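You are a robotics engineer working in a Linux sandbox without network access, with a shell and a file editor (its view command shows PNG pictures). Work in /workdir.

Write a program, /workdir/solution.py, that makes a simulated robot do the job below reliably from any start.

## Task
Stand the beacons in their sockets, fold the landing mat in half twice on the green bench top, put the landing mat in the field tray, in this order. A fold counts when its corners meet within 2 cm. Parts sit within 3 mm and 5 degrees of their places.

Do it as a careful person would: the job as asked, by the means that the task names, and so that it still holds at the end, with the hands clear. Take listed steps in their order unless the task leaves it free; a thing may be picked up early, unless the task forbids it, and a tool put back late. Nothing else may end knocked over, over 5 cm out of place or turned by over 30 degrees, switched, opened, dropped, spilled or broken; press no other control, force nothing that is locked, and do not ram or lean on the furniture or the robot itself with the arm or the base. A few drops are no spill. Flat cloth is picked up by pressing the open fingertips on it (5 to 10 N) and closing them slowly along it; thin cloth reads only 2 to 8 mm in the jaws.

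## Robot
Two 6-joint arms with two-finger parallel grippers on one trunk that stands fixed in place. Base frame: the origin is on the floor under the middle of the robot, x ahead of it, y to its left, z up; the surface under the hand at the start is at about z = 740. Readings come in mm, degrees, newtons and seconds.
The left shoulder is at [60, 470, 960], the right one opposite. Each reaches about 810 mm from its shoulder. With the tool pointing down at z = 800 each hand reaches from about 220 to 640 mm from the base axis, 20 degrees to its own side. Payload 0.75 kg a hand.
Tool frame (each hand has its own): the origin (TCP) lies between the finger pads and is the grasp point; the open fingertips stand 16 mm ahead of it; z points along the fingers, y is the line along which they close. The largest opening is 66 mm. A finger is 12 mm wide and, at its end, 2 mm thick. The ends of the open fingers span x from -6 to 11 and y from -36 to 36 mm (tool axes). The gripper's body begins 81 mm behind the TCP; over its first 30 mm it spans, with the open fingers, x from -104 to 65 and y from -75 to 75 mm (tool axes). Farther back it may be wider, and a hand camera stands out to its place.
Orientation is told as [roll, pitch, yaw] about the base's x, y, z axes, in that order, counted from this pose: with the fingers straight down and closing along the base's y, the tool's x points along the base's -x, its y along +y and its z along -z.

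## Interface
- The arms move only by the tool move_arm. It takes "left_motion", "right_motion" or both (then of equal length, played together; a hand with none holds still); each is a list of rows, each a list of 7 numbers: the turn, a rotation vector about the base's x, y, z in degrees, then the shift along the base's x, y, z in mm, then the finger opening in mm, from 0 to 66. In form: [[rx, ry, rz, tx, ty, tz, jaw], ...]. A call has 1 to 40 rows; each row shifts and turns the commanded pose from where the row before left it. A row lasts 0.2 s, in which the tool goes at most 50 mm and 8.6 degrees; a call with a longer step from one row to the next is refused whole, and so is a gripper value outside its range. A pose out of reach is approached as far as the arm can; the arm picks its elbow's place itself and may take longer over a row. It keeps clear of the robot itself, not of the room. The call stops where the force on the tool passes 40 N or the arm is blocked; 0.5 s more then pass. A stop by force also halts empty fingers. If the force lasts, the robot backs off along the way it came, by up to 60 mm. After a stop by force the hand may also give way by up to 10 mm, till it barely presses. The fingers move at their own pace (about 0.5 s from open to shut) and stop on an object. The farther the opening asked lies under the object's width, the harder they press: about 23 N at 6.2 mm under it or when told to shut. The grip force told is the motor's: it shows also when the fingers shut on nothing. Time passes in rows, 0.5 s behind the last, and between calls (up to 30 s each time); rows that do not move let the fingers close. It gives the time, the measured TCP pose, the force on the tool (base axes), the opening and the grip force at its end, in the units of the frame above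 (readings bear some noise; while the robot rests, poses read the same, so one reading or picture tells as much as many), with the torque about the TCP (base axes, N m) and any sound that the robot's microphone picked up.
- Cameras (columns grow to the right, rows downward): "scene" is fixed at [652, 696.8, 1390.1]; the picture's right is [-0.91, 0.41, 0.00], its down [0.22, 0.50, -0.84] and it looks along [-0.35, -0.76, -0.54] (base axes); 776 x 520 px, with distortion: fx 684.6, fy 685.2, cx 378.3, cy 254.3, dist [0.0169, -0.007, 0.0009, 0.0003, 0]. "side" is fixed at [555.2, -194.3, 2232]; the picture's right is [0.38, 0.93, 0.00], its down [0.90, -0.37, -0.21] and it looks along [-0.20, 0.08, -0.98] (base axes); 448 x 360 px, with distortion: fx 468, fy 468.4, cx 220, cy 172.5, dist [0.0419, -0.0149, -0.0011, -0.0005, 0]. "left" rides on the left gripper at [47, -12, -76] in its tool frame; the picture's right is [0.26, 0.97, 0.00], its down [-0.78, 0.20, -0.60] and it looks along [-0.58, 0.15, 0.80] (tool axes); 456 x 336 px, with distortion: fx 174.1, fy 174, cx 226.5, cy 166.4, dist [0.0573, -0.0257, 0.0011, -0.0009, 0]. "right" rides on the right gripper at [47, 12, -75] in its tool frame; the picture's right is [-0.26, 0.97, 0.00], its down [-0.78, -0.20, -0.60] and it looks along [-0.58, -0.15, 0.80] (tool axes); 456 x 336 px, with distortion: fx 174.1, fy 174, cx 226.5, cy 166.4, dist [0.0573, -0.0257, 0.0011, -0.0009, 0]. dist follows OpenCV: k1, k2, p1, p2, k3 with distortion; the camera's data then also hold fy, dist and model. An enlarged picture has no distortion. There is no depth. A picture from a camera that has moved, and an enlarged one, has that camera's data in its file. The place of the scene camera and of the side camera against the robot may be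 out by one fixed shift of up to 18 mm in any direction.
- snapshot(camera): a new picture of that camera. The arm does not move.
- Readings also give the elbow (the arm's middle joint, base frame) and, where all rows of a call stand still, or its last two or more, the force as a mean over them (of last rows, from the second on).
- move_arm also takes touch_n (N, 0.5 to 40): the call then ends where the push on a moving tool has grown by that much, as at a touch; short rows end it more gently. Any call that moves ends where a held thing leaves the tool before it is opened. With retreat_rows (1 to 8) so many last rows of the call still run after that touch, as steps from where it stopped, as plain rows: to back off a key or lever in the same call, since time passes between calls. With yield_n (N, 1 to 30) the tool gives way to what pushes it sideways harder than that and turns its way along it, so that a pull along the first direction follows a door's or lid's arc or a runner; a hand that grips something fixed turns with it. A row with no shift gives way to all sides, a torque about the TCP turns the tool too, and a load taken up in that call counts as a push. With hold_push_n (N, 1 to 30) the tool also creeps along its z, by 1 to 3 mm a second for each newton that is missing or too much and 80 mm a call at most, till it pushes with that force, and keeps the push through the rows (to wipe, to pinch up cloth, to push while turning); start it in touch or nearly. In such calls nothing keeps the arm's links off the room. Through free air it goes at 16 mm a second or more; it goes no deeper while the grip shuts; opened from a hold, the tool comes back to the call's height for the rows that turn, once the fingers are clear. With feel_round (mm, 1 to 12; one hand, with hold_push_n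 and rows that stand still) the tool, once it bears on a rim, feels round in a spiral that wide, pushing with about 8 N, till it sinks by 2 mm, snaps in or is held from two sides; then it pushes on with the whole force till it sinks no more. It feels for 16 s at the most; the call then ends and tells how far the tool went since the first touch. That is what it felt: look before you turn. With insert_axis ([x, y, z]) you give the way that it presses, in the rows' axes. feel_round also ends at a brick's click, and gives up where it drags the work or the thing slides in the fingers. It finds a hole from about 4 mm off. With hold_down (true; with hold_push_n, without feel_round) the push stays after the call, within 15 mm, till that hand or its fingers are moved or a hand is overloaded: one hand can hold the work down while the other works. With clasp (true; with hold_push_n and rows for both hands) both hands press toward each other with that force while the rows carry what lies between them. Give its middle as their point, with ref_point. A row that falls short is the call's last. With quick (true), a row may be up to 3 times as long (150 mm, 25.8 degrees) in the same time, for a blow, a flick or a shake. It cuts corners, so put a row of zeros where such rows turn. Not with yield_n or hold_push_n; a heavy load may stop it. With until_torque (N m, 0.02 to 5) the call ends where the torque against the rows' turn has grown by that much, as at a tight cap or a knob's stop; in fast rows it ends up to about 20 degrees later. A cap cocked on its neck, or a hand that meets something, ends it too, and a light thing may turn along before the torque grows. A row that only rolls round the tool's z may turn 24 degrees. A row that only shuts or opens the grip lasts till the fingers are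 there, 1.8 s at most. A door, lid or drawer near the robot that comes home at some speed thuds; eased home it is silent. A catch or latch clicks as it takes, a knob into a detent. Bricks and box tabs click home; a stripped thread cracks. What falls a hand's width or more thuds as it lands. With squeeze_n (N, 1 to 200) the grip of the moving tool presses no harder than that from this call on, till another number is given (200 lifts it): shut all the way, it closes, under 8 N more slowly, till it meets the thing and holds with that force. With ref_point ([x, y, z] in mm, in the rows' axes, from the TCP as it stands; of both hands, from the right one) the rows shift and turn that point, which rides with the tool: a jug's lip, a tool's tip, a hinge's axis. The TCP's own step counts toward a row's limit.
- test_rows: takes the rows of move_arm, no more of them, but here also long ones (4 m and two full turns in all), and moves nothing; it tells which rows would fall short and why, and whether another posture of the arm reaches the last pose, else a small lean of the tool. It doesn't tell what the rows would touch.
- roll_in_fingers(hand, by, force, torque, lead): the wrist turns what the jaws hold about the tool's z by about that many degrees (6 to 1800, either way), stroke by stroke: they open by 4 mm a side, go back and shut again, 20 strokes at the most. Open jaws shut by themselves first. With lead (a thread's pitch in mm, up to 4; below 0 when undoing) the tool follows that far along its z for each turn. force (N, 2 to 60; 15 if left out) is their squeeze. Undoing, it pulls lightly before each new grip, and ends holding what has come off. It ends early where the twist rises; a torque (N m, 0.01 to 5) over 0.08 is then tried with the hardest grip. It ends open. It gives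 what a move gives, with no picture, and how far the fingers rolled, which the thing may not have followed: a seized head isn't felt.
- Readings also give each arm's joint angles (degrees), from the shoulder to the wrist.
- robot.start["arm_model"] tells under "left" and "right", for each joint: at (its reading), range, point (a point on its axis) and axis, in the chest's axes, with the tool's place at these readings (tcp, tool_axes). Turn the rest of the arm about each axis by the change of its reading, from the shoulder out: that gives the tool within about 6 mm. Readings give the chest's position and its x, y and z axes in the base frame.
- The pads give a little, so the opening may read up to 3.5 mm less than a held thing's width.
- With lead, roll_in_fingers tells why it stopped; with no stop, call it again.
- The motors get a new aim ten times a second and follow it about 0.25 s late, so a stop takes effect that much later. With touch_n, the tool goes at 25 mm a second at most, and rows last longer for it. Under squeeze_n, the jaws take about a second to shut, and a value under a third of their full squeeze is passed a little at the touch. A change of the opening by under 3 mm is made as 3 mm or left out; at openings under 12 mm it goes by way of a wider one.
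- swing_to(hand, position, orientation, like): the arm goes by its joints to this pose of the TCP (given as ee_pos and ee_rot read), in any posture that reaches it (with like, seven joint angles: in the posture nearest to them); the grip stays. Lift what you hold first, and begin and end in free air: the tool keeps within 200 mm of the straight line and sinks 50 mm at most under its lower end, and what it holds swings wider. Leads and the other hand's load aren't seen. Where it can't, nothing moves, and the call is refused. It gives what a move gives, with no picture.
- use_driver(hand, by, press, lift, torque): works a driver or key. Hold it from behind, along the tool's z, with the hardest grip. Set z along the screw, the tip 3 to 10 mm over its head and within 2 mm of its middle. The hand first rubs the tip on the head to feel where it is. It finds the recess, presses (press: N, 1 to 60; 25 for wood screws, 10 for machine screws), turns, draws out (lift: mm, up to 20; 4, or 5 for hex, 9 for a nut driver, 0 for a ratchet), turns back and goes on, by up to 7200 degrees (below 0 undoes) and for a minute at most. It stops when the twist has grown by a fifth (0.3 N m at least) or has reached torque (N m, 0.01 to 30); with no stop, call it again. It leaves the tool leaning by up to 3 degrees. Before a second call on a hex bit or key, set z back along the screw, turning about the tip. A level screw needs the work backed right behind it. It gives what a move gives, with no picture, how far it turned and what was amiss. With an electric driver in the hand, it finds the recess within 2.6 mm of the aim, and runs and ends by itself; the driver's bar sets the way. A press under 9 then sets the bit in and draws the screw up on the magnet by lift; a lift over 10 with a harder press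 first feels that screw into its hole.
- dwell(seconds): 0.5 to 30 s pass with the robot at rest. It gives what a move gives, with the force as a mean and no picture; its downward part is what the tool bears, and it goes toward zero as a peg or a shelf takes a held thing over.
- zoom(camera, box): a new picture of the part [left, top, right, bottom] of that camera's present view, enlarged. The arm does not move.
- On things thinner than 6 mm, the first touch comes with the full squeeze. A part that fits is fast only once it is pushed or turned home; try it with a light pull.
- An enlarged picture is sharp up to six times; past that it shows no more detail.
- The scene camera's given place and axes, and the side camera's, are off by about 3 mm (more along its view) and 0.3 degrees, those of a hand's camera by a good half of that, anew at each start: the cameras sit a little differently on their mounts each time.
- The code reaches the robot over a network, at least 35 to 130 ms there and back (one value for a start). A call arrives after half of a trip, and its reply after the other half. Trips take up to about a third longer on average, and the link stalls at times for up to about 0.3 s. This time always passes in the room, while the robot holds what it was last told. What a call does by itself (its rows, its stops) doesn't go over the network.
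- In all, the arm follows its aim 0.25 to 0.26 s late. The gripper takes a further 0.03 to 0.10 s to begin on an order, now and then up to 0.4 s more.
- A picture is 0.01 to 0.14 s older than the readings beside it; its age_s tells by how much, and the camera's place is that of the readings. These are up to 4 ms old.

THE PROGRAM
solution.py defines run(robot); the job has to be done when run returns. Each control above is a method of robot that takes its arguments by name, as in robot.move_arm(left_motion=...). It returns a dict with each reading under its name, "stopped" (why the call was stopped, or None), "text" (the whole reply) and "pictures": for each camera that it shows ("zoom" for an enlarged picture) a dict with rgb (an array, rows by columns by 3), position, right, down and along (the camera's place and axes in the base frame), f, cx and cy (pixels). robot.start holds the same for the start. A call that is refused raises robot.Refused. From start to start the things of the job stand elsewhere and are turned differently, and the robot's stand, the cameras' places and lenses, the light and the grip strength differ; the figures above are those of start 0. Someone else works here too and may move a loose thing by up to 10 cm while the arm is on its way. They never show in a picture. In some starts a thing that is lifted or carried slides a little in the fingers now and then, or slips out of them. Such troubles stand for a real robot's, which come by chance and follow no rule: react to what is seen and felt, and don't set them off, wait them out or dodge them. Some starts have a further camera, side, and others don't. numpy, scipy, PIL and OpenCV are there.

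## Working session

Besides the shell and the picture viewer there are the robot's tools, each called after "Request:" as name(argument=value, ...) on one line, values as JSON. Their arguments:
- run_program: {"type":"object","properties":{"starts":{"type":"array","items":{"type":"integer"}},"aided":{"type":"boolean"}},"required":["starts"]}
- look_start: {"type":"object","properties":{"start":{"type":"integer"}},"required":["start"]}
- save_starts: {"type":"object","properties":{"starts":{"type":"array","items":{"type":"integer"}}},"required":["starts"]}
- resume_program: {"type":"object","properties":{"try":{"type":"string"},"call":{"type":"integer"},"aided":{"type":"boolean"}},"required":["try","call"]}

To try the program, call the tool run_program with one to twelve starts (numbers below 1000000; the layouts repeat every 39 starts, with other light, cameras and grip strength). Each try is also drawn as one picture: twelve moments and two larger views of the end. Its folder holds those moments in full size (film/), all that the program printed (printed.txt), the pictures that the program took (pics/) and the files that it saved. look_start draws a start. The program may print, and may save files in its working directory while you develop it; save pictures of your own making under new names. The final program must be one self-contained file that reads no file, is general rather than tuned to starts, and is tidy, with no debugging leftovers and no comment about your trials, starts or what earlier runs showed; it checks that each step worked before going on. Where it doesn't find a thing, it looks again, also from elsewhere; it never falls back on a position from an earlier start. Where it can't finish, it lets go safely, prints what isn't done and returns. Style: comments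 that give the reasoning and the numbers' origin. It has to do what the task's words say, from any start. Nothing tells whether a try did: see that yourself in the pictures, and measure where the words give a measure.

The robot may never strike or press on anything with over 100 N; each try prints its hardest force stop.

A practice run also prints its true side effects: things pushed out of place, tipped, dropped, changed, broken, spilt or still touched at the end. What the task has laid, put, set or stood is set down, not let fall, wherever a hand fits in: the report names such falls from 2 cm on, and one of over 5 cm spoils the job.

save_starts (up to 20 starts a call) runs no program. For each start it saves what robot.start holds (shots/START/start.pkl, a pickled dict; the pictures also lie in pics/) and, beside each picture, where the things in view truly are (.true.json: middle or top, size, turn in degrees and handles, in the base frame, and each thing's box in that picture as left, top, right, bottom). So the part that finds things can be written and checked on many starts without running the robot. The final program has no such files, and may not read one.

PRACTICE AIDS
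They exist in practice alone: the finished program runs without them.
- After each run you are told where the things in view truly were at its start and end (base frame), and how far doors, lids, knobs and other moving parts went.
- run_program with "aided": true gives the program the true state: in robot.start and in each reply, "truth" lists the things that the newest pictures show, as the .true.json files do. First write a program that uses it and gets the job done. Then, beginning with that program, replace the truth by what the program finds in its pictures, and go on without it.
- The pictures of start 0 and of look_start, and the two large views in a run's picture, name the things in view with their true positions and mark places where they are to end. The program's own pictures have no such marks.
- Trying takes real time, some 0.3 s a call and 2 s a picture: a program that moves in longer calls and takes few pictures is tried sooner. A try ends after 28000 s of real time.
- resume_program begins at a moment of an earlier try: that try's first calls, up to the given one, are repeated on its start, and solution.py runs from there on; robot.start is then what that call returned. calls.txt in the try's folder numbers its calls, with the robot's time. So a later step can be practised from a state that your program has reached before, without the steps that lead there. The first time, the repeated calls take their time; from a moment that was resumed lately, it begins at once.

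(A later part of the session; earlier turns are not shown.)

```bash
cd /workdir && cat src/30_rig.py && cat src/35_room.py && cat src/05_dev.py
```

```text
# ---------------------------------------------------------------- the robot

SIDES = ("left", "right")
OUTWARD = {"left": 1, "right": -1}
LOST = "the held thing left the tool"      # two reasons for which the robot ends a call
SHORT = "out of reach"


class Trouble(Exception):
    """A step did not work; the text says which."""


class Rig:
    """The arms and cameras. Poses given to it and taken from it are true poses in the frame of
    the main fixed camera; it keeps, for each hand, how far the readings lie from those."""

    def __init__(self, robot):
        self.robot = robot
        self.readings = robot.start
        pictures = robot.start["pictures"]
        if "scene" not in pictures: pictures = {n: robot.snapshot(camera=n)["pictures"][n] for n in ("side", "scene")}  #DEV
        if "clock" not in robot.start: self.readings = robot.dwell(seconds=0.5)  #DEV
        self.fixed = {name: View(pictures[name]) for name in ("side", "scene") if name in pictures}
        self.fixed_fits = {}
        self.jaw = dict.fromkeys(SIDES, WIDE)
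        self.error = {side: Pose(np.zeros(3), np.eye(3)) for side in SIDES}
        self.located = dict.fromkeys(SIDES, False)

    def read_pose(self, side):
        R = Rotation.from_euler("xyz", self.readings[side + "_ee_rot"], degrees=True).as_matrix() @ FINGERS_DOWN
        return Pose(np.array(self.readings[side + "_ee_pos"], float), R)

    def pose(self, side):
        read, error = self.read_pose(side), self.error[side]
        return Pose(read.p + error.p, error.R @ read.R)

    def tips(self, side):
        pose = self.pose(side)
        return pose.p + TIP * pose.R[:, 2]

    def opening(self, side):
        return self.readings[side + "_opening"]

    def play(self, rows, **options):
        """One call of move_arm with rows of (turn, shift, jaw) for each hand; returns why it ended early."""
        motions = {side + "_motion": [[*map(float, w), *map(float, d), float(jaw)] for w, d, jaw in some]
                   for side, some in rows.items()}
        self.readings = self.robot.move_arm(**motions, **options)
        for side, some in rows.items():
            self.jaw[side] = some[-1][2]
        log_move(self, rows, options)  #DEV
        return self.readings["stopped"] or next((why for why in (LOST, SHORT) if why in self.readings["text"]), None)

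    def follow(self, paths, step=40.0, jaws=None, again=0, **options):
        """Move the hands together through lists of poses, `step` mm a row at the most. Rows are
        reckoned from the measured pose, so the joints' lag does not pile up. A pose out of reach
        ends the robot's call; the path then goes on with the next one. In free air the path may
        be taken up `again` after a stop: a stretched arm's force reading jumps now and then."""
        last = {side: self.pose(side) for side in paths}
        rows, leg_of_row = {side: [] for side in paths}, []
        jaws = {**self.jaw, **(jaws or {})}
        for number, goals in enumerate(zip(*paths.values())):
            legs = {side: (turn_vector(goal.R @ last[side].R.T), goal.p - last[side].p)
                    for side, goal in zip(paths, goals)}
            count = int(max(max(norm(w) / 8.0, norm(d) / step) for w, d in legs.values())) + 1
            for side, (w, d) in legs.items():
                rows[side] += [(w / count, d / count, jaws[side])] * count
            leg_of_row += [number] * count
            last = dict(zip(paths, goals))
        for first in range(0, len(leg_of_row), 40):
            why = self.play({side: some[first:first + 40] for side, some in rows.items()}, **options)
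            if why == SHORT or why and again:
                row = re.search(r"row (\d+)", self.readings["text"])
                leg = leg_of_row[min(first + (int(row.group(1)) if row else 40), len(leg_of_row)) - 1]
                rest = {side: path[leg + (why == SHORT):] for side, path in paths.items()}
                return self.follow(rest, step, jaws, again - (why != SHORT), **options)
            if why:
                return why
        return None

    def go(self, goals, **options):
        return self.follow({side: [goal] for side, goal in goals.items()}, **options)

    def go_apart(self, goals, **options):
        """Both hands to new poses, well apart while they turn."""
        wide = {side: np.array([0.0, 90.0 * OUTWARD[side], 0.0]) for side in SIDES}
        return self.follow({side: [self.pose(side).shifted(wide[side]), goal.shifted(wide[side]), goal]
                            for side, goal in goals.items()}, step=48.0, **options)

    def settle(self, goals, within=1.5, degrees=0.5, tries=3):
        """Joint friction leaves the tool short of its aim; repeating the rest closes in on it."""
        for _ in range(tries):
            off = {side: goal for side, goal in goals.items()
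                   if norm(goal.p - self.pose(side).p) > within
                   or norm(turn_vector(goal.R @ self.pose(side).R.T)) > degrees}
            if not off or self.go(off):
                break

    def set_jaws(self, jaws, **options):
        return self.play({side: [(np.zeros(3), np.zeros(3), jaw)] for side, jaw in jaws.items()}, **options)

    def hold_still(self, sides, rows, **options):
        return self.play({side: [(np.zeros(3), np.zeros(3), self.jaw[side])] * rows for side in sides}, **options)

    def rise(self, sides, height, step=25.0):
        """Straight up until the fingertips are that high over the bench. After a press the command
        lies up to 30 mm under the tool, and a call ends when something comes off the fingers, so
        one move may not get there."""
        goals = {side: self.pose(side).shifted((BENCH + height - self.tips(side)[2]) * UP) for side in sides}
        for _ in range(4):
            low = {side: goal for side, goal in goals.items() if self.pose(side).p[2] < goal.p[2] - 3 - height / 8}
            if not low:
                break
            self.go(low, step=step)

    def lift(self, sides, by, step=25.0):
        self.rise(sides, min(self.tips(side)[2] for side in sides) - BENCH + by, step)

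    def park(self, sides=SIDES):
        """Straight up, then out beside the shoulders, where the arms hide nothing on the bench."""
        for _ in range(3):
            paths = {}
            for side in sides:
                now, out = self.pose(side), np.sign(SHOULDER[side][1])
                goal = Pose(np.array([235.0, 625.0 * out, 1050.0]), tool_axes(0))
                if norm(goal.p - now.p) > 40:
                    up = now.shifted(UP * max(0.0, 900.0 - now.p[2]))
                    via = Pose(np.array([340.0, 420.0 * out, 1030.0]), goal.R) if now.p[1] * out < 420 else goal
                    paths[side] = [up, via, goal]
            if paths:
                self.follow(paths, step=48.0)

    def balls(self, sides=SIDES):
        return np.vstack([arm_balls(side, self.pose(side)) for side in sides])

    def fixed_view(self, name, around=None):
        """A new picture from a fixed camera, enlarged on the points `around` if given."""
        if around is None:
            reply = self.robot.snapshot(camera=name)
            view = View(reply["pictures"][name], name)
        else:
            whole = self.fixed[name]
            uv = np.clip(whole.project(around), 0, whole.size)
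            half = np.clip((np.ptp(uv, axis=0) / whole.size).max(), 1 / 6, 1) * whole.size / 2
            middle = np.clip((uv.min(0) + uv.max(0)) / 2, half, whole.size - half)
            reply = self.robot.zoom(camera=name, box=[int(x) for x in (*(middle - half), *(middle + half))])
            view = View(reply["pictures"]["zoom"], name)
        log_truth(reply)  #DEV
        if name in self.fixed_fits:
            fit = self.fixed_fits[name]
            view.correct(turn(fit.turn), fit.shift, view.eye)
        view.blind = arm_shadow(view, self.balls())
        return view

    def hand_view(self, side, marks=None, load=None):
        """A new picture from a hand's camera, and the fit that places it among the marks. A good
        fit renews the hand's error: readings are off by up to 6 degrees and, with the fixed
        camera's own shift, 20 mm; from pose to pose that changes by about 1.5 degrees and 4 mm."""
        reply = self.robot.snapshot(camera=side)
        view = View(reply["pictures"][side], side)
        log_truth(reply)  #DEV
        read, error = self.read_pose(side), self.error[side]
        shadow = finger_shadow(view, read, self.opening(side))
        view.correct(error.R, error.p, read.p)
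        view.blind = shadow | arm_shadow(view, self.balls([s for s in SIDES if s != side]))
        if marks is None:
            return view, None
        if load is not None:
            view.blind |= shadow_of(view, load)
        pivot, doubt = read.p + error.p, (1.5, 4.0) if self.located[side] else (4.0, 10.0)
        fit = locate(view, marks, pivot, doubt)
        if fit.met.sum() < 0.6 * fit.in_sight.sum():     # perhaps caught on the wrong edges
            others = [locate(view, marks, pivot, doubt, first=first) for first in doubt[0] * np.r_[np.eye(3), -np.eye(3)]]
            fit = max([fit] + others, key=lambda f: f.met.sum())
        good = fit.met.sum() >= max(20, 0.3 * fit.in_sight.sum())
        if good:
            view.correct(turn(fit.turn), fit.shift, pivot)
            self.error[side] = Pose(error.p + fit.shift, turn(fit.turn) @ error.R)
            self.located[side] = True
        log_fit(self, side + ('' if good else '_BAD'), view, marks, fit)  #DEV
        return view, fit if good else None


# ---------------------------------------------------------------- what lies where

def box(low, high, z=BENCH):
    return np.array([(x, y, z) for x in (low[0], high[0]) for y in (low[1], high[1])], float)


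class Room:
    """What the cameras last showed of the bench, the tray, the beacons and the mat."""

    def __init__(self, rig):
        self.rig = rig
        self.main = next(iter(rig.fixed))
        self.bench = self.cloth = np.zeros((0, 7))
        self.tray, self.beacons = None, []

    @property
    def marks(self):
        return np.vstack([self.bench, self.cloth] + ([self.tray.marks()] if self.tray else []))

    def forget_mat(self):
        """Once the mat has been touched, its old edges would mislead the hands' cameras."""
        self.cloth = self.cloth[:0]

    def survey(self):
        rig = self.rig
        rig.park()
        whole = rig.fixed_view(self.main)
        self.bench = bench_marks(whole)
        self.cloth = edge_marks(whole, ORANGE, 9.0)
        for name in rig.fixed:
            if name != self.main:
                other = rig.fixed_view(name)
                rig.fixed_fits[name] = locate(other, self.marks, other.eye, (0.5, 15.0), (20, 12, 8, 5, 4))
                other.correct(turn(rig.fixed_fits[name].turn), rig.fixed_fits[name].shift, other.eye)  #DEV
                log_fit(rig, name, other, self.marks, rig.fixed_fits[name])  #DEV

    def views_of(self, low, high, marks):
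        """Pictures of a part of the bench, one after another for as long as more are asked for:
        from the fixed cameras, then from the right hand held high over it."""
        for name in self.rig.fixed:
            yield self.rig.fixed_view(name, box(low, high))
        for y in (-480.0, -250.0):
            self.rig.go({"right": Pose(np.array([340.0, y, 1040.0]), tool_axes(0, -15))}, step=48.0)
            yield self.rig.hand_view("right", marks)[0]

    def look_at_tray(self):
        low, high = (150, -800), (600, -150)
        for view in self.views_of(low, high, np.vstack([self.bench, self.cloth])):
            tray = find_tray(view, low, high)
            if tray and view.name in self.rig.fixed:
                view = self.rig.fixed_view(view.name, box(tray.middle - 200, tray.middle + 160))
            tray = tray and fit_tray(view, tray)
            if tray:
                self.tray = tray
                say('tray', view.name, rnd(tray.origin, 1), rnd(heading_of(tray.ahead), 1))  #DEV
                return
        raise Trouble("the field tray was not found")

    def look_at_beacons(self):
        self.beacons = []
        for view in self.views_of((170, -800), (800, 100), self.marks):
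            for foot in find_domes(view):
                if all(norm(foot - other) > 30 for other in self.beacons):
                    fitted = fit_dome(view, foot + 4 * UP * self.tray.covers(foot), 0.5)
                    self.beacons.append(foot if fitted is None else fitted)
            if len(self.beacons) >= 3:
                break
        say('beacons', rnd(self.beacons))  #DEV

    def free_spot(self, near):
        """The place on bare bench, 55 mm from everything, that is nearest to `near`."""
        low, high = near - 200, near + 200
        plan = Plan([self.rig.fixed_view(name, box(low, high)) for name in self.rig.fixed], low, high)
        spots = np.argwhere(morph(plan.masks[GREEN] | ~plan.known, cv2.MORPH_ERODE, 55))[:, ::-1] + plan.low
        spots = spots[(spots[:, 0] > 280) & ~self.tray.covers(spots, 55)]
        return at_height(spots[norm(spots - near).argmin()] if len(spots) else near, BENCH)

    def look_at_mat(self, low=(150, -250), high=(800, 600)):
        views = [self.rig.fixed_view(name, box(low, high)) for name in self.rig.fixed]
        self.cloth = edge_marks(views[0], ORANGE, 9.0)
        mat = Mat(Plan(views, low, high))
        if mat.outline is not None: save_plan('mat', mat.plan, [mat.outline], [c.tip for c in mat.corners()]); say('mat', rnd([c.tip for c in mat.corners()]), 'area %.2f' % (mat.area / MAT**2), mat.whole)  #DEV
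        return mat
import pickle, os, time, re
DEV = dict(calls=0, n=0, truth=None, quiet=False)
def rnd(v, k=0):
    import numpy as np
    v = np.round(np.asarray(v, float), k)
    return (v.astype(int) if k == 0 else v).tolist()
def say(*a):
    with open('log.txt', 'a') as f: print(*a, file=f)
def log_move(rig, rows, options):
    r = rig.readings; out = []
    for h in rows:
        P = rig.pose(h); e = Rotation.from_matrix(P.R @ FINGERS_DOWN).as_euler('xyz', degrees=True)
        out.append(('%s %s %s F%s o%.1f g%.0f' % (h[0], rnd(P.p, 1), rnd(e, 1), rnd(r[h + '_force']), r[h + '_opening'], r[h + '_finger_force'])).replace(', ', ','))
    DEV['calls'] += 1
    n = len(next(iter(rows.values())))
    if r['clock'] - DEV.get('clock', 0) < 0.2 * n + 0.3 or 'short' in r['text'] or 'left the' in r['text']: say('  TEXT', n, 'rows:', ' / '.join(l for l in r['text'].splitlines() if not re.match(r'(left_|right_|chest|clock)', l))[:400])
    DEV['clock'] = r['clock']
    say(' %d t=%.0f' % (DEV['calls'], r['clock']), ' | '.join(out), ' '.join(k for k in options if k != 'insert_axis'), (r['stopped'] or '')[:110], r.get('sound') or '')
def log_truth(reply):
    DEV['calls'] += 1
    t = reply.get('truth')
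    if t:
        t = t['things'] if isinstance(t, dict) else t
        DEV['truth'] = t
        for m in t:
            if m['name'] == 'landing mat' and m['own_corners'] != DEV.get('mat'):
                DEV['mat'] = m['own_corners']; say('  TRUE mat', rnd(m['own_corners']), 'top', m['top_z'], 'open', m['lies_open'])
def log_fit(rig, side, view, marks, fit):
    say(('  fit d%d %s %s %s sd%s %d/%d' % (DEV['n'] + 1, side, rnd(fit.turn, 1), rnd(fit.shift), rnd(fit.spread[:3], 1) + rnd(fit.spread[3:]), fit.met.sum(), fit.in_sight.sum())).replace(', ', ','))
    im = view.rgb.copy(); uv = marks_in_picture(view, marks)[1]
    for (u, v), ok in zip(uv[fit.in_sight], fit.met[fit.in_sight]): cv2.circle(im, (int(round(u)), int(round(v))), 1, (0, 0, 255) if ok else (255, 0, 255), -1)
    save('fit_' + side, im)
def save(name, im):
    DEV['n'] += 1
    cv2.imwrite('d%03d_%s.png' % (DEV['n'], name), np.clip(im, 0, 255).astype(np.uint8)[..., ::-1])
def save_plan(name, plan, lines=(), dots=()):
    im = np.clip(plan.rgb, 0, 255).astype(np.uint8)
    for l in lines: cv2.polylines(im, [np.round(np.asarray(l) - plan.low).astype(np.int32)], False, (0, 255, 255), 1)
    for d in dots: cv2.circle(im, tuple(int(x) for x in np.round(np.asarray(d)[:2] - plan.low)), 3, (255, 0, 255), -1)
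    save(name, im.transpose(1, 0, 2)[::-1, ::-1])
def log_dome(view, foot, uv, offset):
    if norm(foot - view.eye) > 400: return
    say('  dome d%d' % (DEV['n'] + 1), rnd(foot, 1), 'n', len(offset), 'rms %.2f' % np.sqrt(np.mean(offset**2)))
    if DEV['quiet']: return
    im = cv2.resize(view.rgb, None, fx=2, fy=2, interpolation=cv2.INTER_CUBIC)
    cv2.polylines(im, [np.round(silhouette(view, foot + BEACON) * 2 + 0.5).astype(np.int32)], True, (0, 255, 255), 1)
    for u, v in uv: cv2.circle(im, (int(round(2 * u + .5)), int(round(2 * v + .5))), 1, (0, 0, 255), -1)
    save('dome', im)
def own():
    """True corners in the program's frame."""
    t = np.array(DEV['mat'], float); (y0, d0), (y1, d1) = DEV['frame']
    t[:, :2] += d0 + np.outer((t[:, 1] - y0) / (y1 - y0), d1 - d0); t[:, 2] -= 740
    return t
def set_frame(room, mat):
    ty = min((-445, -495, -545), key=lambda y: abs(y - room.tray.origin[1])); c0 = np.array(DEV['mat'][0][:2])
    seen = min((c.tip for c in mat.corners()), key=lambda p: np.linalg.norm(p - c0)); d0 = room.tray.origin - [273, ty]
    DEV['frame'] = (ty, d0), (c0[1], (seen - c0 + d0) / 2 if np.linalg.norm(seen - c0 - d0) < 14 else d0); say('frame', rnd(d0), rnd(seen - c0))
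def keep(tag, rig, views, **extra):
    DEV['k'] = DEV.get('k', 0) + 1
    d = dict(views=[{k: v for k, v in w.__dict__.items() if k not in ('smooth', 'masks', 'levels')} for w in views], own=own() if 'frame' in DEV and 'mat' in DEV else None,
             tips={s: rig.tips(s) for s in SIDES}, R={s: rig.pose(s).R for s in SIDES}, **extra)
    pickle.dump(d, open('k%02d_%s.pkl' % (DEV['k'], tag), 'wb'))
def spread(t): return max(np.linalg.norm(p - q) for p in t for q in t)
def opened(): return [m for m in DEV['truth'] if m['name'] == 'landing mat'][0]['lies_open']
def dev_state(rig, tag, low=None, high=None, hands=()):
    views = [rig.fixed_view(n, box(low, high)) for n in rig.fixed] if low is not None else []
    views += [rig.hand_view(s)[0] for s in hands]
    if not views: views = [rig.fixed_view(next(iter(rig.fixed)))]
    keep(tag, rig, views); t = own()
    say(tag, rnd(t), 'tips', rnd([rig.tips(s) - [0, 0, 740] for s in SIDES]), 'far %d' % norm(t[2] - t[3]), 'open', opened())
def report(tag):
    t = own(); say(tag, rnd(t - [*t[:, :2].mean(0), 0]), 'at', rnd(t[:, :2].mean(0)), 'spread', rnd(spread(t)), 'flat', rnd(spread(t[:, :2])), 'open', opened())
LAY = {0: [235, 317], 1: [301, 219], 2: [263, 219], 3: [249, 216], 4: [242, 228], 5: [283, 242], 6: [208, 274], 7: [300, 297], 8: [257, 231], 9: [269, 239], 10: [345, 335], 11: [281, 293], 12: [201, 255], 13: [211, 231], 14: [307, 235], 15: [272, 247], 16: [251, 296], 17: [324, 262], 18: [315, 384], 19: [282, 221], 20: [311, 267], 21: [257, 369], 22: [222, 349], 23: [212, 223], 24: [341, 282], 25: [266, 253], 26: [334, 302], 27: [250, 227], 28: [202, 240], 29: [334, 375], 30: [252, 274], 31: [259, 214], 32: [218, 221], 33: [268, 329], 34: [344, 340], 35: [261, 271], 36: [222, 293], 37: [350, 337], 38: [238, 198]}
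def which(robot):
    t = robot.start['truth']; t = t['things'] if isinstance(t, dict) else t
    c = np.array([m for m in t if m['name'] == 'landing mat'][0]['own_corners'])[0, :2]
    return min(LAY, key=lambda k: norm(c - LAY[k]))
def brief(rig, tag, side):
    rig.hand_view(side); t = own(); say('  ' + tag, rnd(t - [*rig.tips(side)[:2], 0]), 'tips', rnd(rig.tips(side) - [0, 0, 740]), 'spread', rnd(spread(t)))
def film_pinch(rig, holds):
    rows = {s: h.closing_rows() for s, h in holds.items()}; views = [rig.hand_view('left')[0]]
    opts = dict(hold_push_n=PUSH, hold_down=True, insert_axis=DOWN)
    if DEV['first']:
        rig.play({'right': rows['right'], 'left': [(np.zeros(3), np.zeros(3), holds['left'].jaws)] * len(rows['right'])}, **opts)
        rows['right'] = [rows['right'][-1]] * len(rows['right']); views.append(rig.hand_view('left')[0])
    for a, b in ((0, 8), (8, 16), (16, 24), (24, 40)):
        if b == 40: del opts['hold_down']
        rig.play({s: r[a:b] for s, r in rows.items()}, **opts); views.append(rig.hand_view('left')[0])
    keep('PINCH', rig, views[-5:]); brief(rig, 'SHUT %.1f' % rig.opening('left'), 'left')
```

```bash
cd /workdir && for s in 3 11 33; do echo == $s; n=$(grep -n '^F2 holds' runs/044_start$s/log.txt | head -1 | cut -d: -f1); tail -n +$n runs/044_start$s/log.txt | grep -v 'fit d\|TRUE' | awk '/DOWN/{f=1} f{print; c++} c>12{exit}' | cut -c1-330; done
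```

```text
== 3
  DOWN [[13, 282, 10], [-16, -22, 2], [-30, -23, 0], [15, 295, 12]] tips [323, -78, 0] spread 321
  TEXT 30 rows: left joints allow a turn about the tool's z of: [130.0, -90.0] / right joints allow a turn about the tool's z of: [120.0, -220.0] / stops so far: 1 / stopped in row 12 (right hand): the held thing left the tool; the commanded pose is now the measured one
 198 t=212 l [319.6,-75.9,754.9] [-1.2,-25.0,-5.9] F[-1,1,2] o45.5 g0 | r [443.1,-85.6,755.7] [1.7,7.4,-5.9] F[4,4,2] o45.4 g0 hold_push_n stopped in row 12 (right hand): the held thing left the tool; the commanded pose is now the measured one 
  SHUT 45.5 [[6, 275, 8], [-18, -24, 7], [-25, -30, 2], [9, 288, 11]] tips [326, -77, 0] spread 320
 200 t=215 l [319.8,-75.6,755.1] [-1.2,-24.9,-5.8] F[-1,2,1] o2.0 g20 | r [442.8,-84.6,756.4] [1.8,7.4,-5.8] F[-4,-4,2] o2.0 g20   
 201 t=216 l [319.0,-72.6,757.9] [-0.3,-24.5,-6.1] F[5,-13,-6] o2.0 g20 | r [438.7,-88.4,758.5] [0.6,8.5,-5.8] F[6,5,-4] o2.0 g20   
 202 t=217 l [319.0,-73.3,770.1] [-0.1,-24.6,-6.6] F[1,-1,-5] o2.0 g20 | r [442.8,-85.3,773.6] [1.2,7.8,-6.1] F[-2,-2,-5] o2.0 g20   
PINCH [('left', 2.0, 20.0, 28, [326, -74, 756]), ('right', 2.0, 20.0, -11, [441, -85, 758])]
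LIFT [[331, 178, 7], [308, -77, 28], [318, -122, 11], [329, 188, 11]] tips [[326, -74, 16], [441, -85, 18]] far 310 open 0.35
 205 t=220 l [312.2,-178.0,893.5] [-30.1,-24.7,7.9] F[0,2,-2] o2.0 g20 | r [438.7,-182.3,914.2] [1.4,7.1,-6.1] F[8,6,-1] o2.0 g20   
DRAWN [[320, 13, 6], [302, -186, 152], [415, -264, 89], [319, 15, 7]] tips [[319, -185, 141], [437, -182, 158]] far 306 open 0.25
  corner d58 [320, 16] was [316, 56]
AIM2 fixed 30 [320, 16] true [[0, -6], [-2, -3]]
== 11
  DOWN [[31, 309, 14], [-28, -16, 2], [-30, -22, 2], [30, 319, 8]] tips [308, -90, 0] spread 346
  TEXT 30 rows: left joints allow a turn about the tool's z of: [120.0, -100.0] / right joints allow a turn about the tool's z of: [120.0, -220.0] / stopped in row 6 (right hand): the held thing left the tool; the commanded pose is now the measured one
 191 t=191 l [304.8,-88.4,755.3] [-0.8,-21.3,-7.8] F[0,-2,2] o54.0 g0 | r [432.1,-99.9,755.9] [0.5,11.5,-8.3] F[-3,-3,2] o55.4 g0 hold_push_n stopped in row 6 (right hand): the held thing left the tool; the commanded pose is now the measured one 
  SHUT 54.0 [[26, 305, 14], [-27, -20, 4], [-30, -25, 3], [24, 314, 8]] tips [310, -89, 0] spread 343
 193 t=194 l [305.3,-88.4,755.5] [-0.8,-21.3,-7.9] F[0,-2,0] o2.1 g19 | r [432.3,-98.9,756.4] [0.7,11.4,-8.2] F[0,1,1] o1.9 g19   
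 194 t=195 l [304.2,-83.6,755.4] [0.6,-20.7,-8.5] F[2,-6,-4] o2.1 g20 | r [429.3,-102.0,760.2] [-0.3,12.0,-8.4] F[9,9,-5] o1.9 g19   
 195 t=196 l [304.0,-87.9,772.1] [-0.3,-20.7,-8.2] F[0,0,-5] o2.1 g20 | r [430.2,-100.9,773.8] [-0.1,12.1,-8.1] F[0,0,-5] o1.9 g19   
PINCH [('left', 2.1, 19.5, 28, [310, -89, 757]), ('right', 1.9, 19.4, -11, [427, -100, 758])]
LIFT [[338, 192, 15], [295, -87, 32], [286, -128, 6], [334, 195, 11]] tips [[310, -89, 17], [427, -100, 18]] far 326 open 0.39
 198 t=199 l [296.5,-177.2,889.5] [-28.8,-23.1,5.1] F[1,1,-5] o2.1 g20 | r [423.0,-183.7,909.0] [1.3,11.6,-8.1] F[9,7,-2] o1.9 g20   
DRAWN [[331, 47, 9], [290, -180, 149], [301, -243, 126], [326, 49, 1]] tips [[303, -184, 137], [420, -183, 153]] far 319 open 0.31
  corner d56 [328, 47] was [310, 55]
AIM2 fixed 30 [328, 47] true [[3, -2], [-2, -1]]
== 33
  DOWN [[19, 301, 5], [-43, -26, 0], [-48, -25, 0], [10, 317, 1]] tips [345, -114, 0] spread 347
  TEXT 30 rows: left joints allow a turn about the tool's z of: [130.0, -90.0] / right joints allow a turn about the tool's z of: [120.0, -220.0] / stopped in row 11 (right hand): the held thing left the tool; the commanded pose is now the measured one
 202 t=225 l [335.6,-112.1,751.9] [1.1,-41.5,-12.3] F[-1,6,2] o45.4 g0 | r [430.8,-121.8,756.1] [1.1,-1.0,-11.4] F[3,3,3] o43.4 g0 hold_push_n stopped in row 11 (right hand): the held thing left the tool; the commanded pose is now the measured one 
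  SHUT 45.4 [[13, 292, 5], [-40, -21, 1], [-40, -25, 0], [3, 308, 1]] tips [346, -114, 0] spread 336
 204 t=227 l [336.0,-112.1,752.1] [1.3,-41.7,-12.6] F[-2,6,2] o1.9 g23 | r [430.7,-121.0,756.5] [1.2,-1.1,-11.4] F[4,5,4] o1.9 g23   
 205 t=228 l [334.7,-108.4,753.5] [2.5,-40.8,-13.3] F[4,-16,-7] o1.9 g23 | r [427.3,-124.6,761.3] [-0.1,-0.3,-11.3] F[3,3,-5] o1.9 g23   
 206 t=229 l [336.1,-109.5,767.2] [2.6,-41.3,-13.3] F[-1,1,-6] o1.9 g23 | r [428.9,-122.2,773.7] [0.7,-0.7,-11.2] F[-1,0,-5] o1.9 g24   
PINCH [('left', 1.9, 23.2, 31, [347, -111, 755]), ('right', 1.9, 23.6, -11, [429, -122, 758])]
LIFT [[359, 154, 5], [313, -113, 23], [315, -131, 5], [350, 170, 1]] tips [[347, -111, 15], [429, -122, 18]] far 303 open 0.34
 209 t=232 l [327.3,-179.0,889.2] [-31.0,-40.9,9.1] F[0,-3,-4] o1.9 g23 | r [422.9,-183.0,908.0] [1.1,-0.3,-11.1] F[6,5,-3] o1.9 g23   
DRAWN [[342, 28, 4], [304, -188, 151], [395, -237, 73], [341, 48, 1]] tips [[338, -186, 139], [423, -183, 152]] far 299 open 0.27
  corner d58 [342, 50] was [328, 61]
AIM2 fixed 30 [342, 50] true [[-1, -23], [-2, -4]]
```

```bash
cd /workdir && grep -n 'def reach_to_spare' -A22 src/10_geometry.py src/2*.py | cut -c1-200; grep -n 'def reaching' -A22 src/*.py | cut -c1-200; grep -n 'def gap_between' -A16 src/*.py | cut -c1-200; for s in 1 17 3 6 7 20 11 14 16 19 24 33; do echo -n "$s "; grep -h '^F2 holds' runs/044_start$s/log.txt | head -1; done
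```

```text
src/10_geometry.py:81:def reach_to_spare(side, pose):
src/10_geometry.py-82-    """How much farther out the wrist could go. Joint 2 ends with the upper arm 9 degrees above
src/10_geometry.py-83-    level, which shortens the reach for wrists below that line."""
src/10_geometry.py-84-    d = pose.p - WRIST * pose.R[:, 2] - SHOULDER[side]
src/10_geometry.py-85-    out = np.hypot(d[0], d[1])
src/10_geometry.py-86-    if d[2] > out * np.tan(np.radians(9.0)):
src/10_geometry.py-87-        return UPPER_ARM + FOREARM - np.hypot(out, d[2])
src/10_geometry.py-88-    elbow = UPPER_ARM * way(9.0)
src/10_geometry.py-89-    if out < elbow[0]:
src/10_geometry.py-90-        return FOREARM
src/10_geometry.py-91-    return FOREARM - np.hypot(out - elbow[0], d[2] - elbow[1])
src/10_geometry.py-92-
src/10_geometry.py-93-
src/10_geometry.py-94-def reaching(side, point, R, sideways=False):
src/10_geometry.py-95-    """The pose with the fingertips at `point` and the axes R, tipped away from the shoulder (or
src/10_geometry.py-96-    only along y) by as little as brings it well within reach."""
src/10_geometry.py-97-    axis = at_height(-left_of(unit((point - SHOULDER[side])[:2] * [not sideways, 1])), 0)
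src/10_geometry.py-98-    poses = [tips_at(point, turn(tilt * axis) @ R) for tilt in range(0, 57, 4)]
src/10_geometry.py-99-    return next((pose for pose in poses if reach_to_spare(side, pose) > 20), poses[-1])
src/10_geometry.py-100-
src/10_geometry.py-101-
src/10_geometry.py-102-# The hand's bulk as boxes in tool axes: finger rail, hand camera, the housing opposite it, wrist.
src/10_geometry.py-103-HAND_BOXES = np.array([[(-35, -76, -125), (30, 76, -81)], [(30, -32, -100), (66, 32, -60)],
src/10_geometry.py:94:def reaching(side, point, R, sideways=False):
src/10_geometry.py-95-    """The pose with the fingertips at `point` and the axes R, tipped away from the shoulder (or
src/10_geometry.py-96-    only along y) by as little as brings it well within reach."""
src/10_geometry.py-97-    axis = at_height(-left_of(unit((point - SHOULDER[side])[:2] * [not sideways, 1])), 0)
src/10_geometry.py-98-    poses = [tips_at(point, turn(tilt * axis) @ R) for tilt in range(0, 57, 4)]
src/10_geometry.py-99-    return next((pose for pose in poses if reach_to_spare(side, pose) > 20), poses[-1])
src/10_geometry.py-100-
src/10_geometry.py-101-
src/10_geometry.py-102-# The hand's bulk as boxes in tool axes: finger rail, hand camera, the housing opposite it, wrist.
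src/10_geometry.py-103-HAND_BOXES = np.array([[(-35, -76, -125), (30, 76, -81)], [(30, -32, -100), (66, 32, -60)],
src/10_geometry.py-104-                       [(-104, -28, -150), (-35, 28, -81)], [(-40, -45, -230), (40, 45, -125)]], float)
src/10_geometry.py-105-HAND = np.array([corner for low, high in HAND_BOXES for corner in itertools.product(*zip(low, high))])
src/10_geometry.py-106-
src/10_geometry.py-107-
src/10_geometry.py-108-def stand_clearance(pose):
src/10_geometry.py-109-    corners = pose.p + HAND @ pose.R.T
src/10_geometry.py-110-    return np.maximum(corners[:, 0] - STAND_FRONT, corners[:, 2] - STAND_TOP).min()
src/10_geometry.py-111-
src/10_geometry.py-112-
src/10_geometry.py-113-def gap_between(a, b):
src/10_geometry.py-114-    """The gap between two hands, from a grid of points in each to the boxes of the other."""
src/10_geometry.py-115-    grid = np.array(list(itertools.product(np.linspace(0, 1, 6), repeat=3)))
src/10_geometry.py-116-    body = np.vstack([low + (high - low) * grid for low, high in HAND_BOXES])
src/10_geometry.py:113:def gap_between(a, b):
src/10_geometry.py-114-    """The gap between two hands, from a grid of points in each to the boxes of the other."""
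src/10_geometry.py-115-    grid = np.array(list(itertools.product(np.linspace(0, 1, 6), repeat=3)))
src/10_geometry.py-116-    body = np.vstack([low + (high - low) * grid for low, high in HAND_BOXES])
src/10_geometry.py-117-
src/10_geometry.py-118-    def one_way(a, b):
src/10_geometry.py-119-        points = ((a.p + body @ a.R.T - b.p) @ b.R)[:, None]
src/10_geometry.py-120-        return norm(points - np.clip(points, HAND_BOXES[:, 0], HAND_BOXES[:, 1])).min()
src/10_geometry.py-121-    return min(one_way(a, b), one_way(b, a))
src/10_geometry.py-122-
src/10_geometry.py-123-
src/10_geometry.py-124-def elbow_of(side, pose):
src/10_geometry.py-125-    """The elbow's place (elbow up) for a pose."""
src/10_geometry.py-126-    d = pose.p - WRIST * pose.R[:, 2] - SHOULDER[side]
src/10_geometry.py-127-    out, far = np.hypot(d[0], d[1]), min(norm(d), UPPER_ARM + FOREARM - 1)
src/10_geometry.py-128-    rise = np.arctan2(d[2], out) + np.arccos((UPPER_ARM**2 + far**2 - FOREARM**2) / (2 * UPPER_ARM * far))
src/10_geometry.py-129-    return SHOULDER[side] + UPPER_ARM * at_height(np.cos(rise) * d[:2] / out, np.sin(rise))
1 F2 holds [[321, -102], [446, -113]] [24, -8] gap 21 spare [14, 37] stand 40
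17 F2 holds [[337, -110], [455, -114]] [40, 0] gap 43 spare [7, 53] stand 39
3 F2 holds [[318, -99], [441, -116]] [24, -8] gap 21 spare [24, 43] stand 37
6 F2 holds [[309, -99], [430, -115]] [16, -20] gap 22 spare [21, 21] stand 41
7 F2 holds [[343, -118], [461, -123]] [40, 0] gap 42 spare [-4, 55] stand 44
20 F2 holds [[340, -105], [466, -109]] [40, 0] gap 49 spare [11, 42] stand 42
11 F2 holds [[298, -107], [424, -126]] [20, -12] gap 22 spare [20, 52] stand 23
14 F2 holds [[327, -124], [451, -127]] [36, 0] gap 39 spare [-7, 65] stand 31
16 F2 holds [[326, -120], [443, -134]] [40, 0] gap 43 spare [9, 74] stand 28
19 F2 holds [[298, -129], [422, -141]] [32, 0] gap 31 spare [9, 93] stand 8
24 F2 holds [[325, -122], [454, -129]] [40, 0] gap 52 spare [4, 63] stand 27
33 F2 holds [[314, -134], [429, -152]] [40, 0] gap 42 spare [13, 94] stand 17
```

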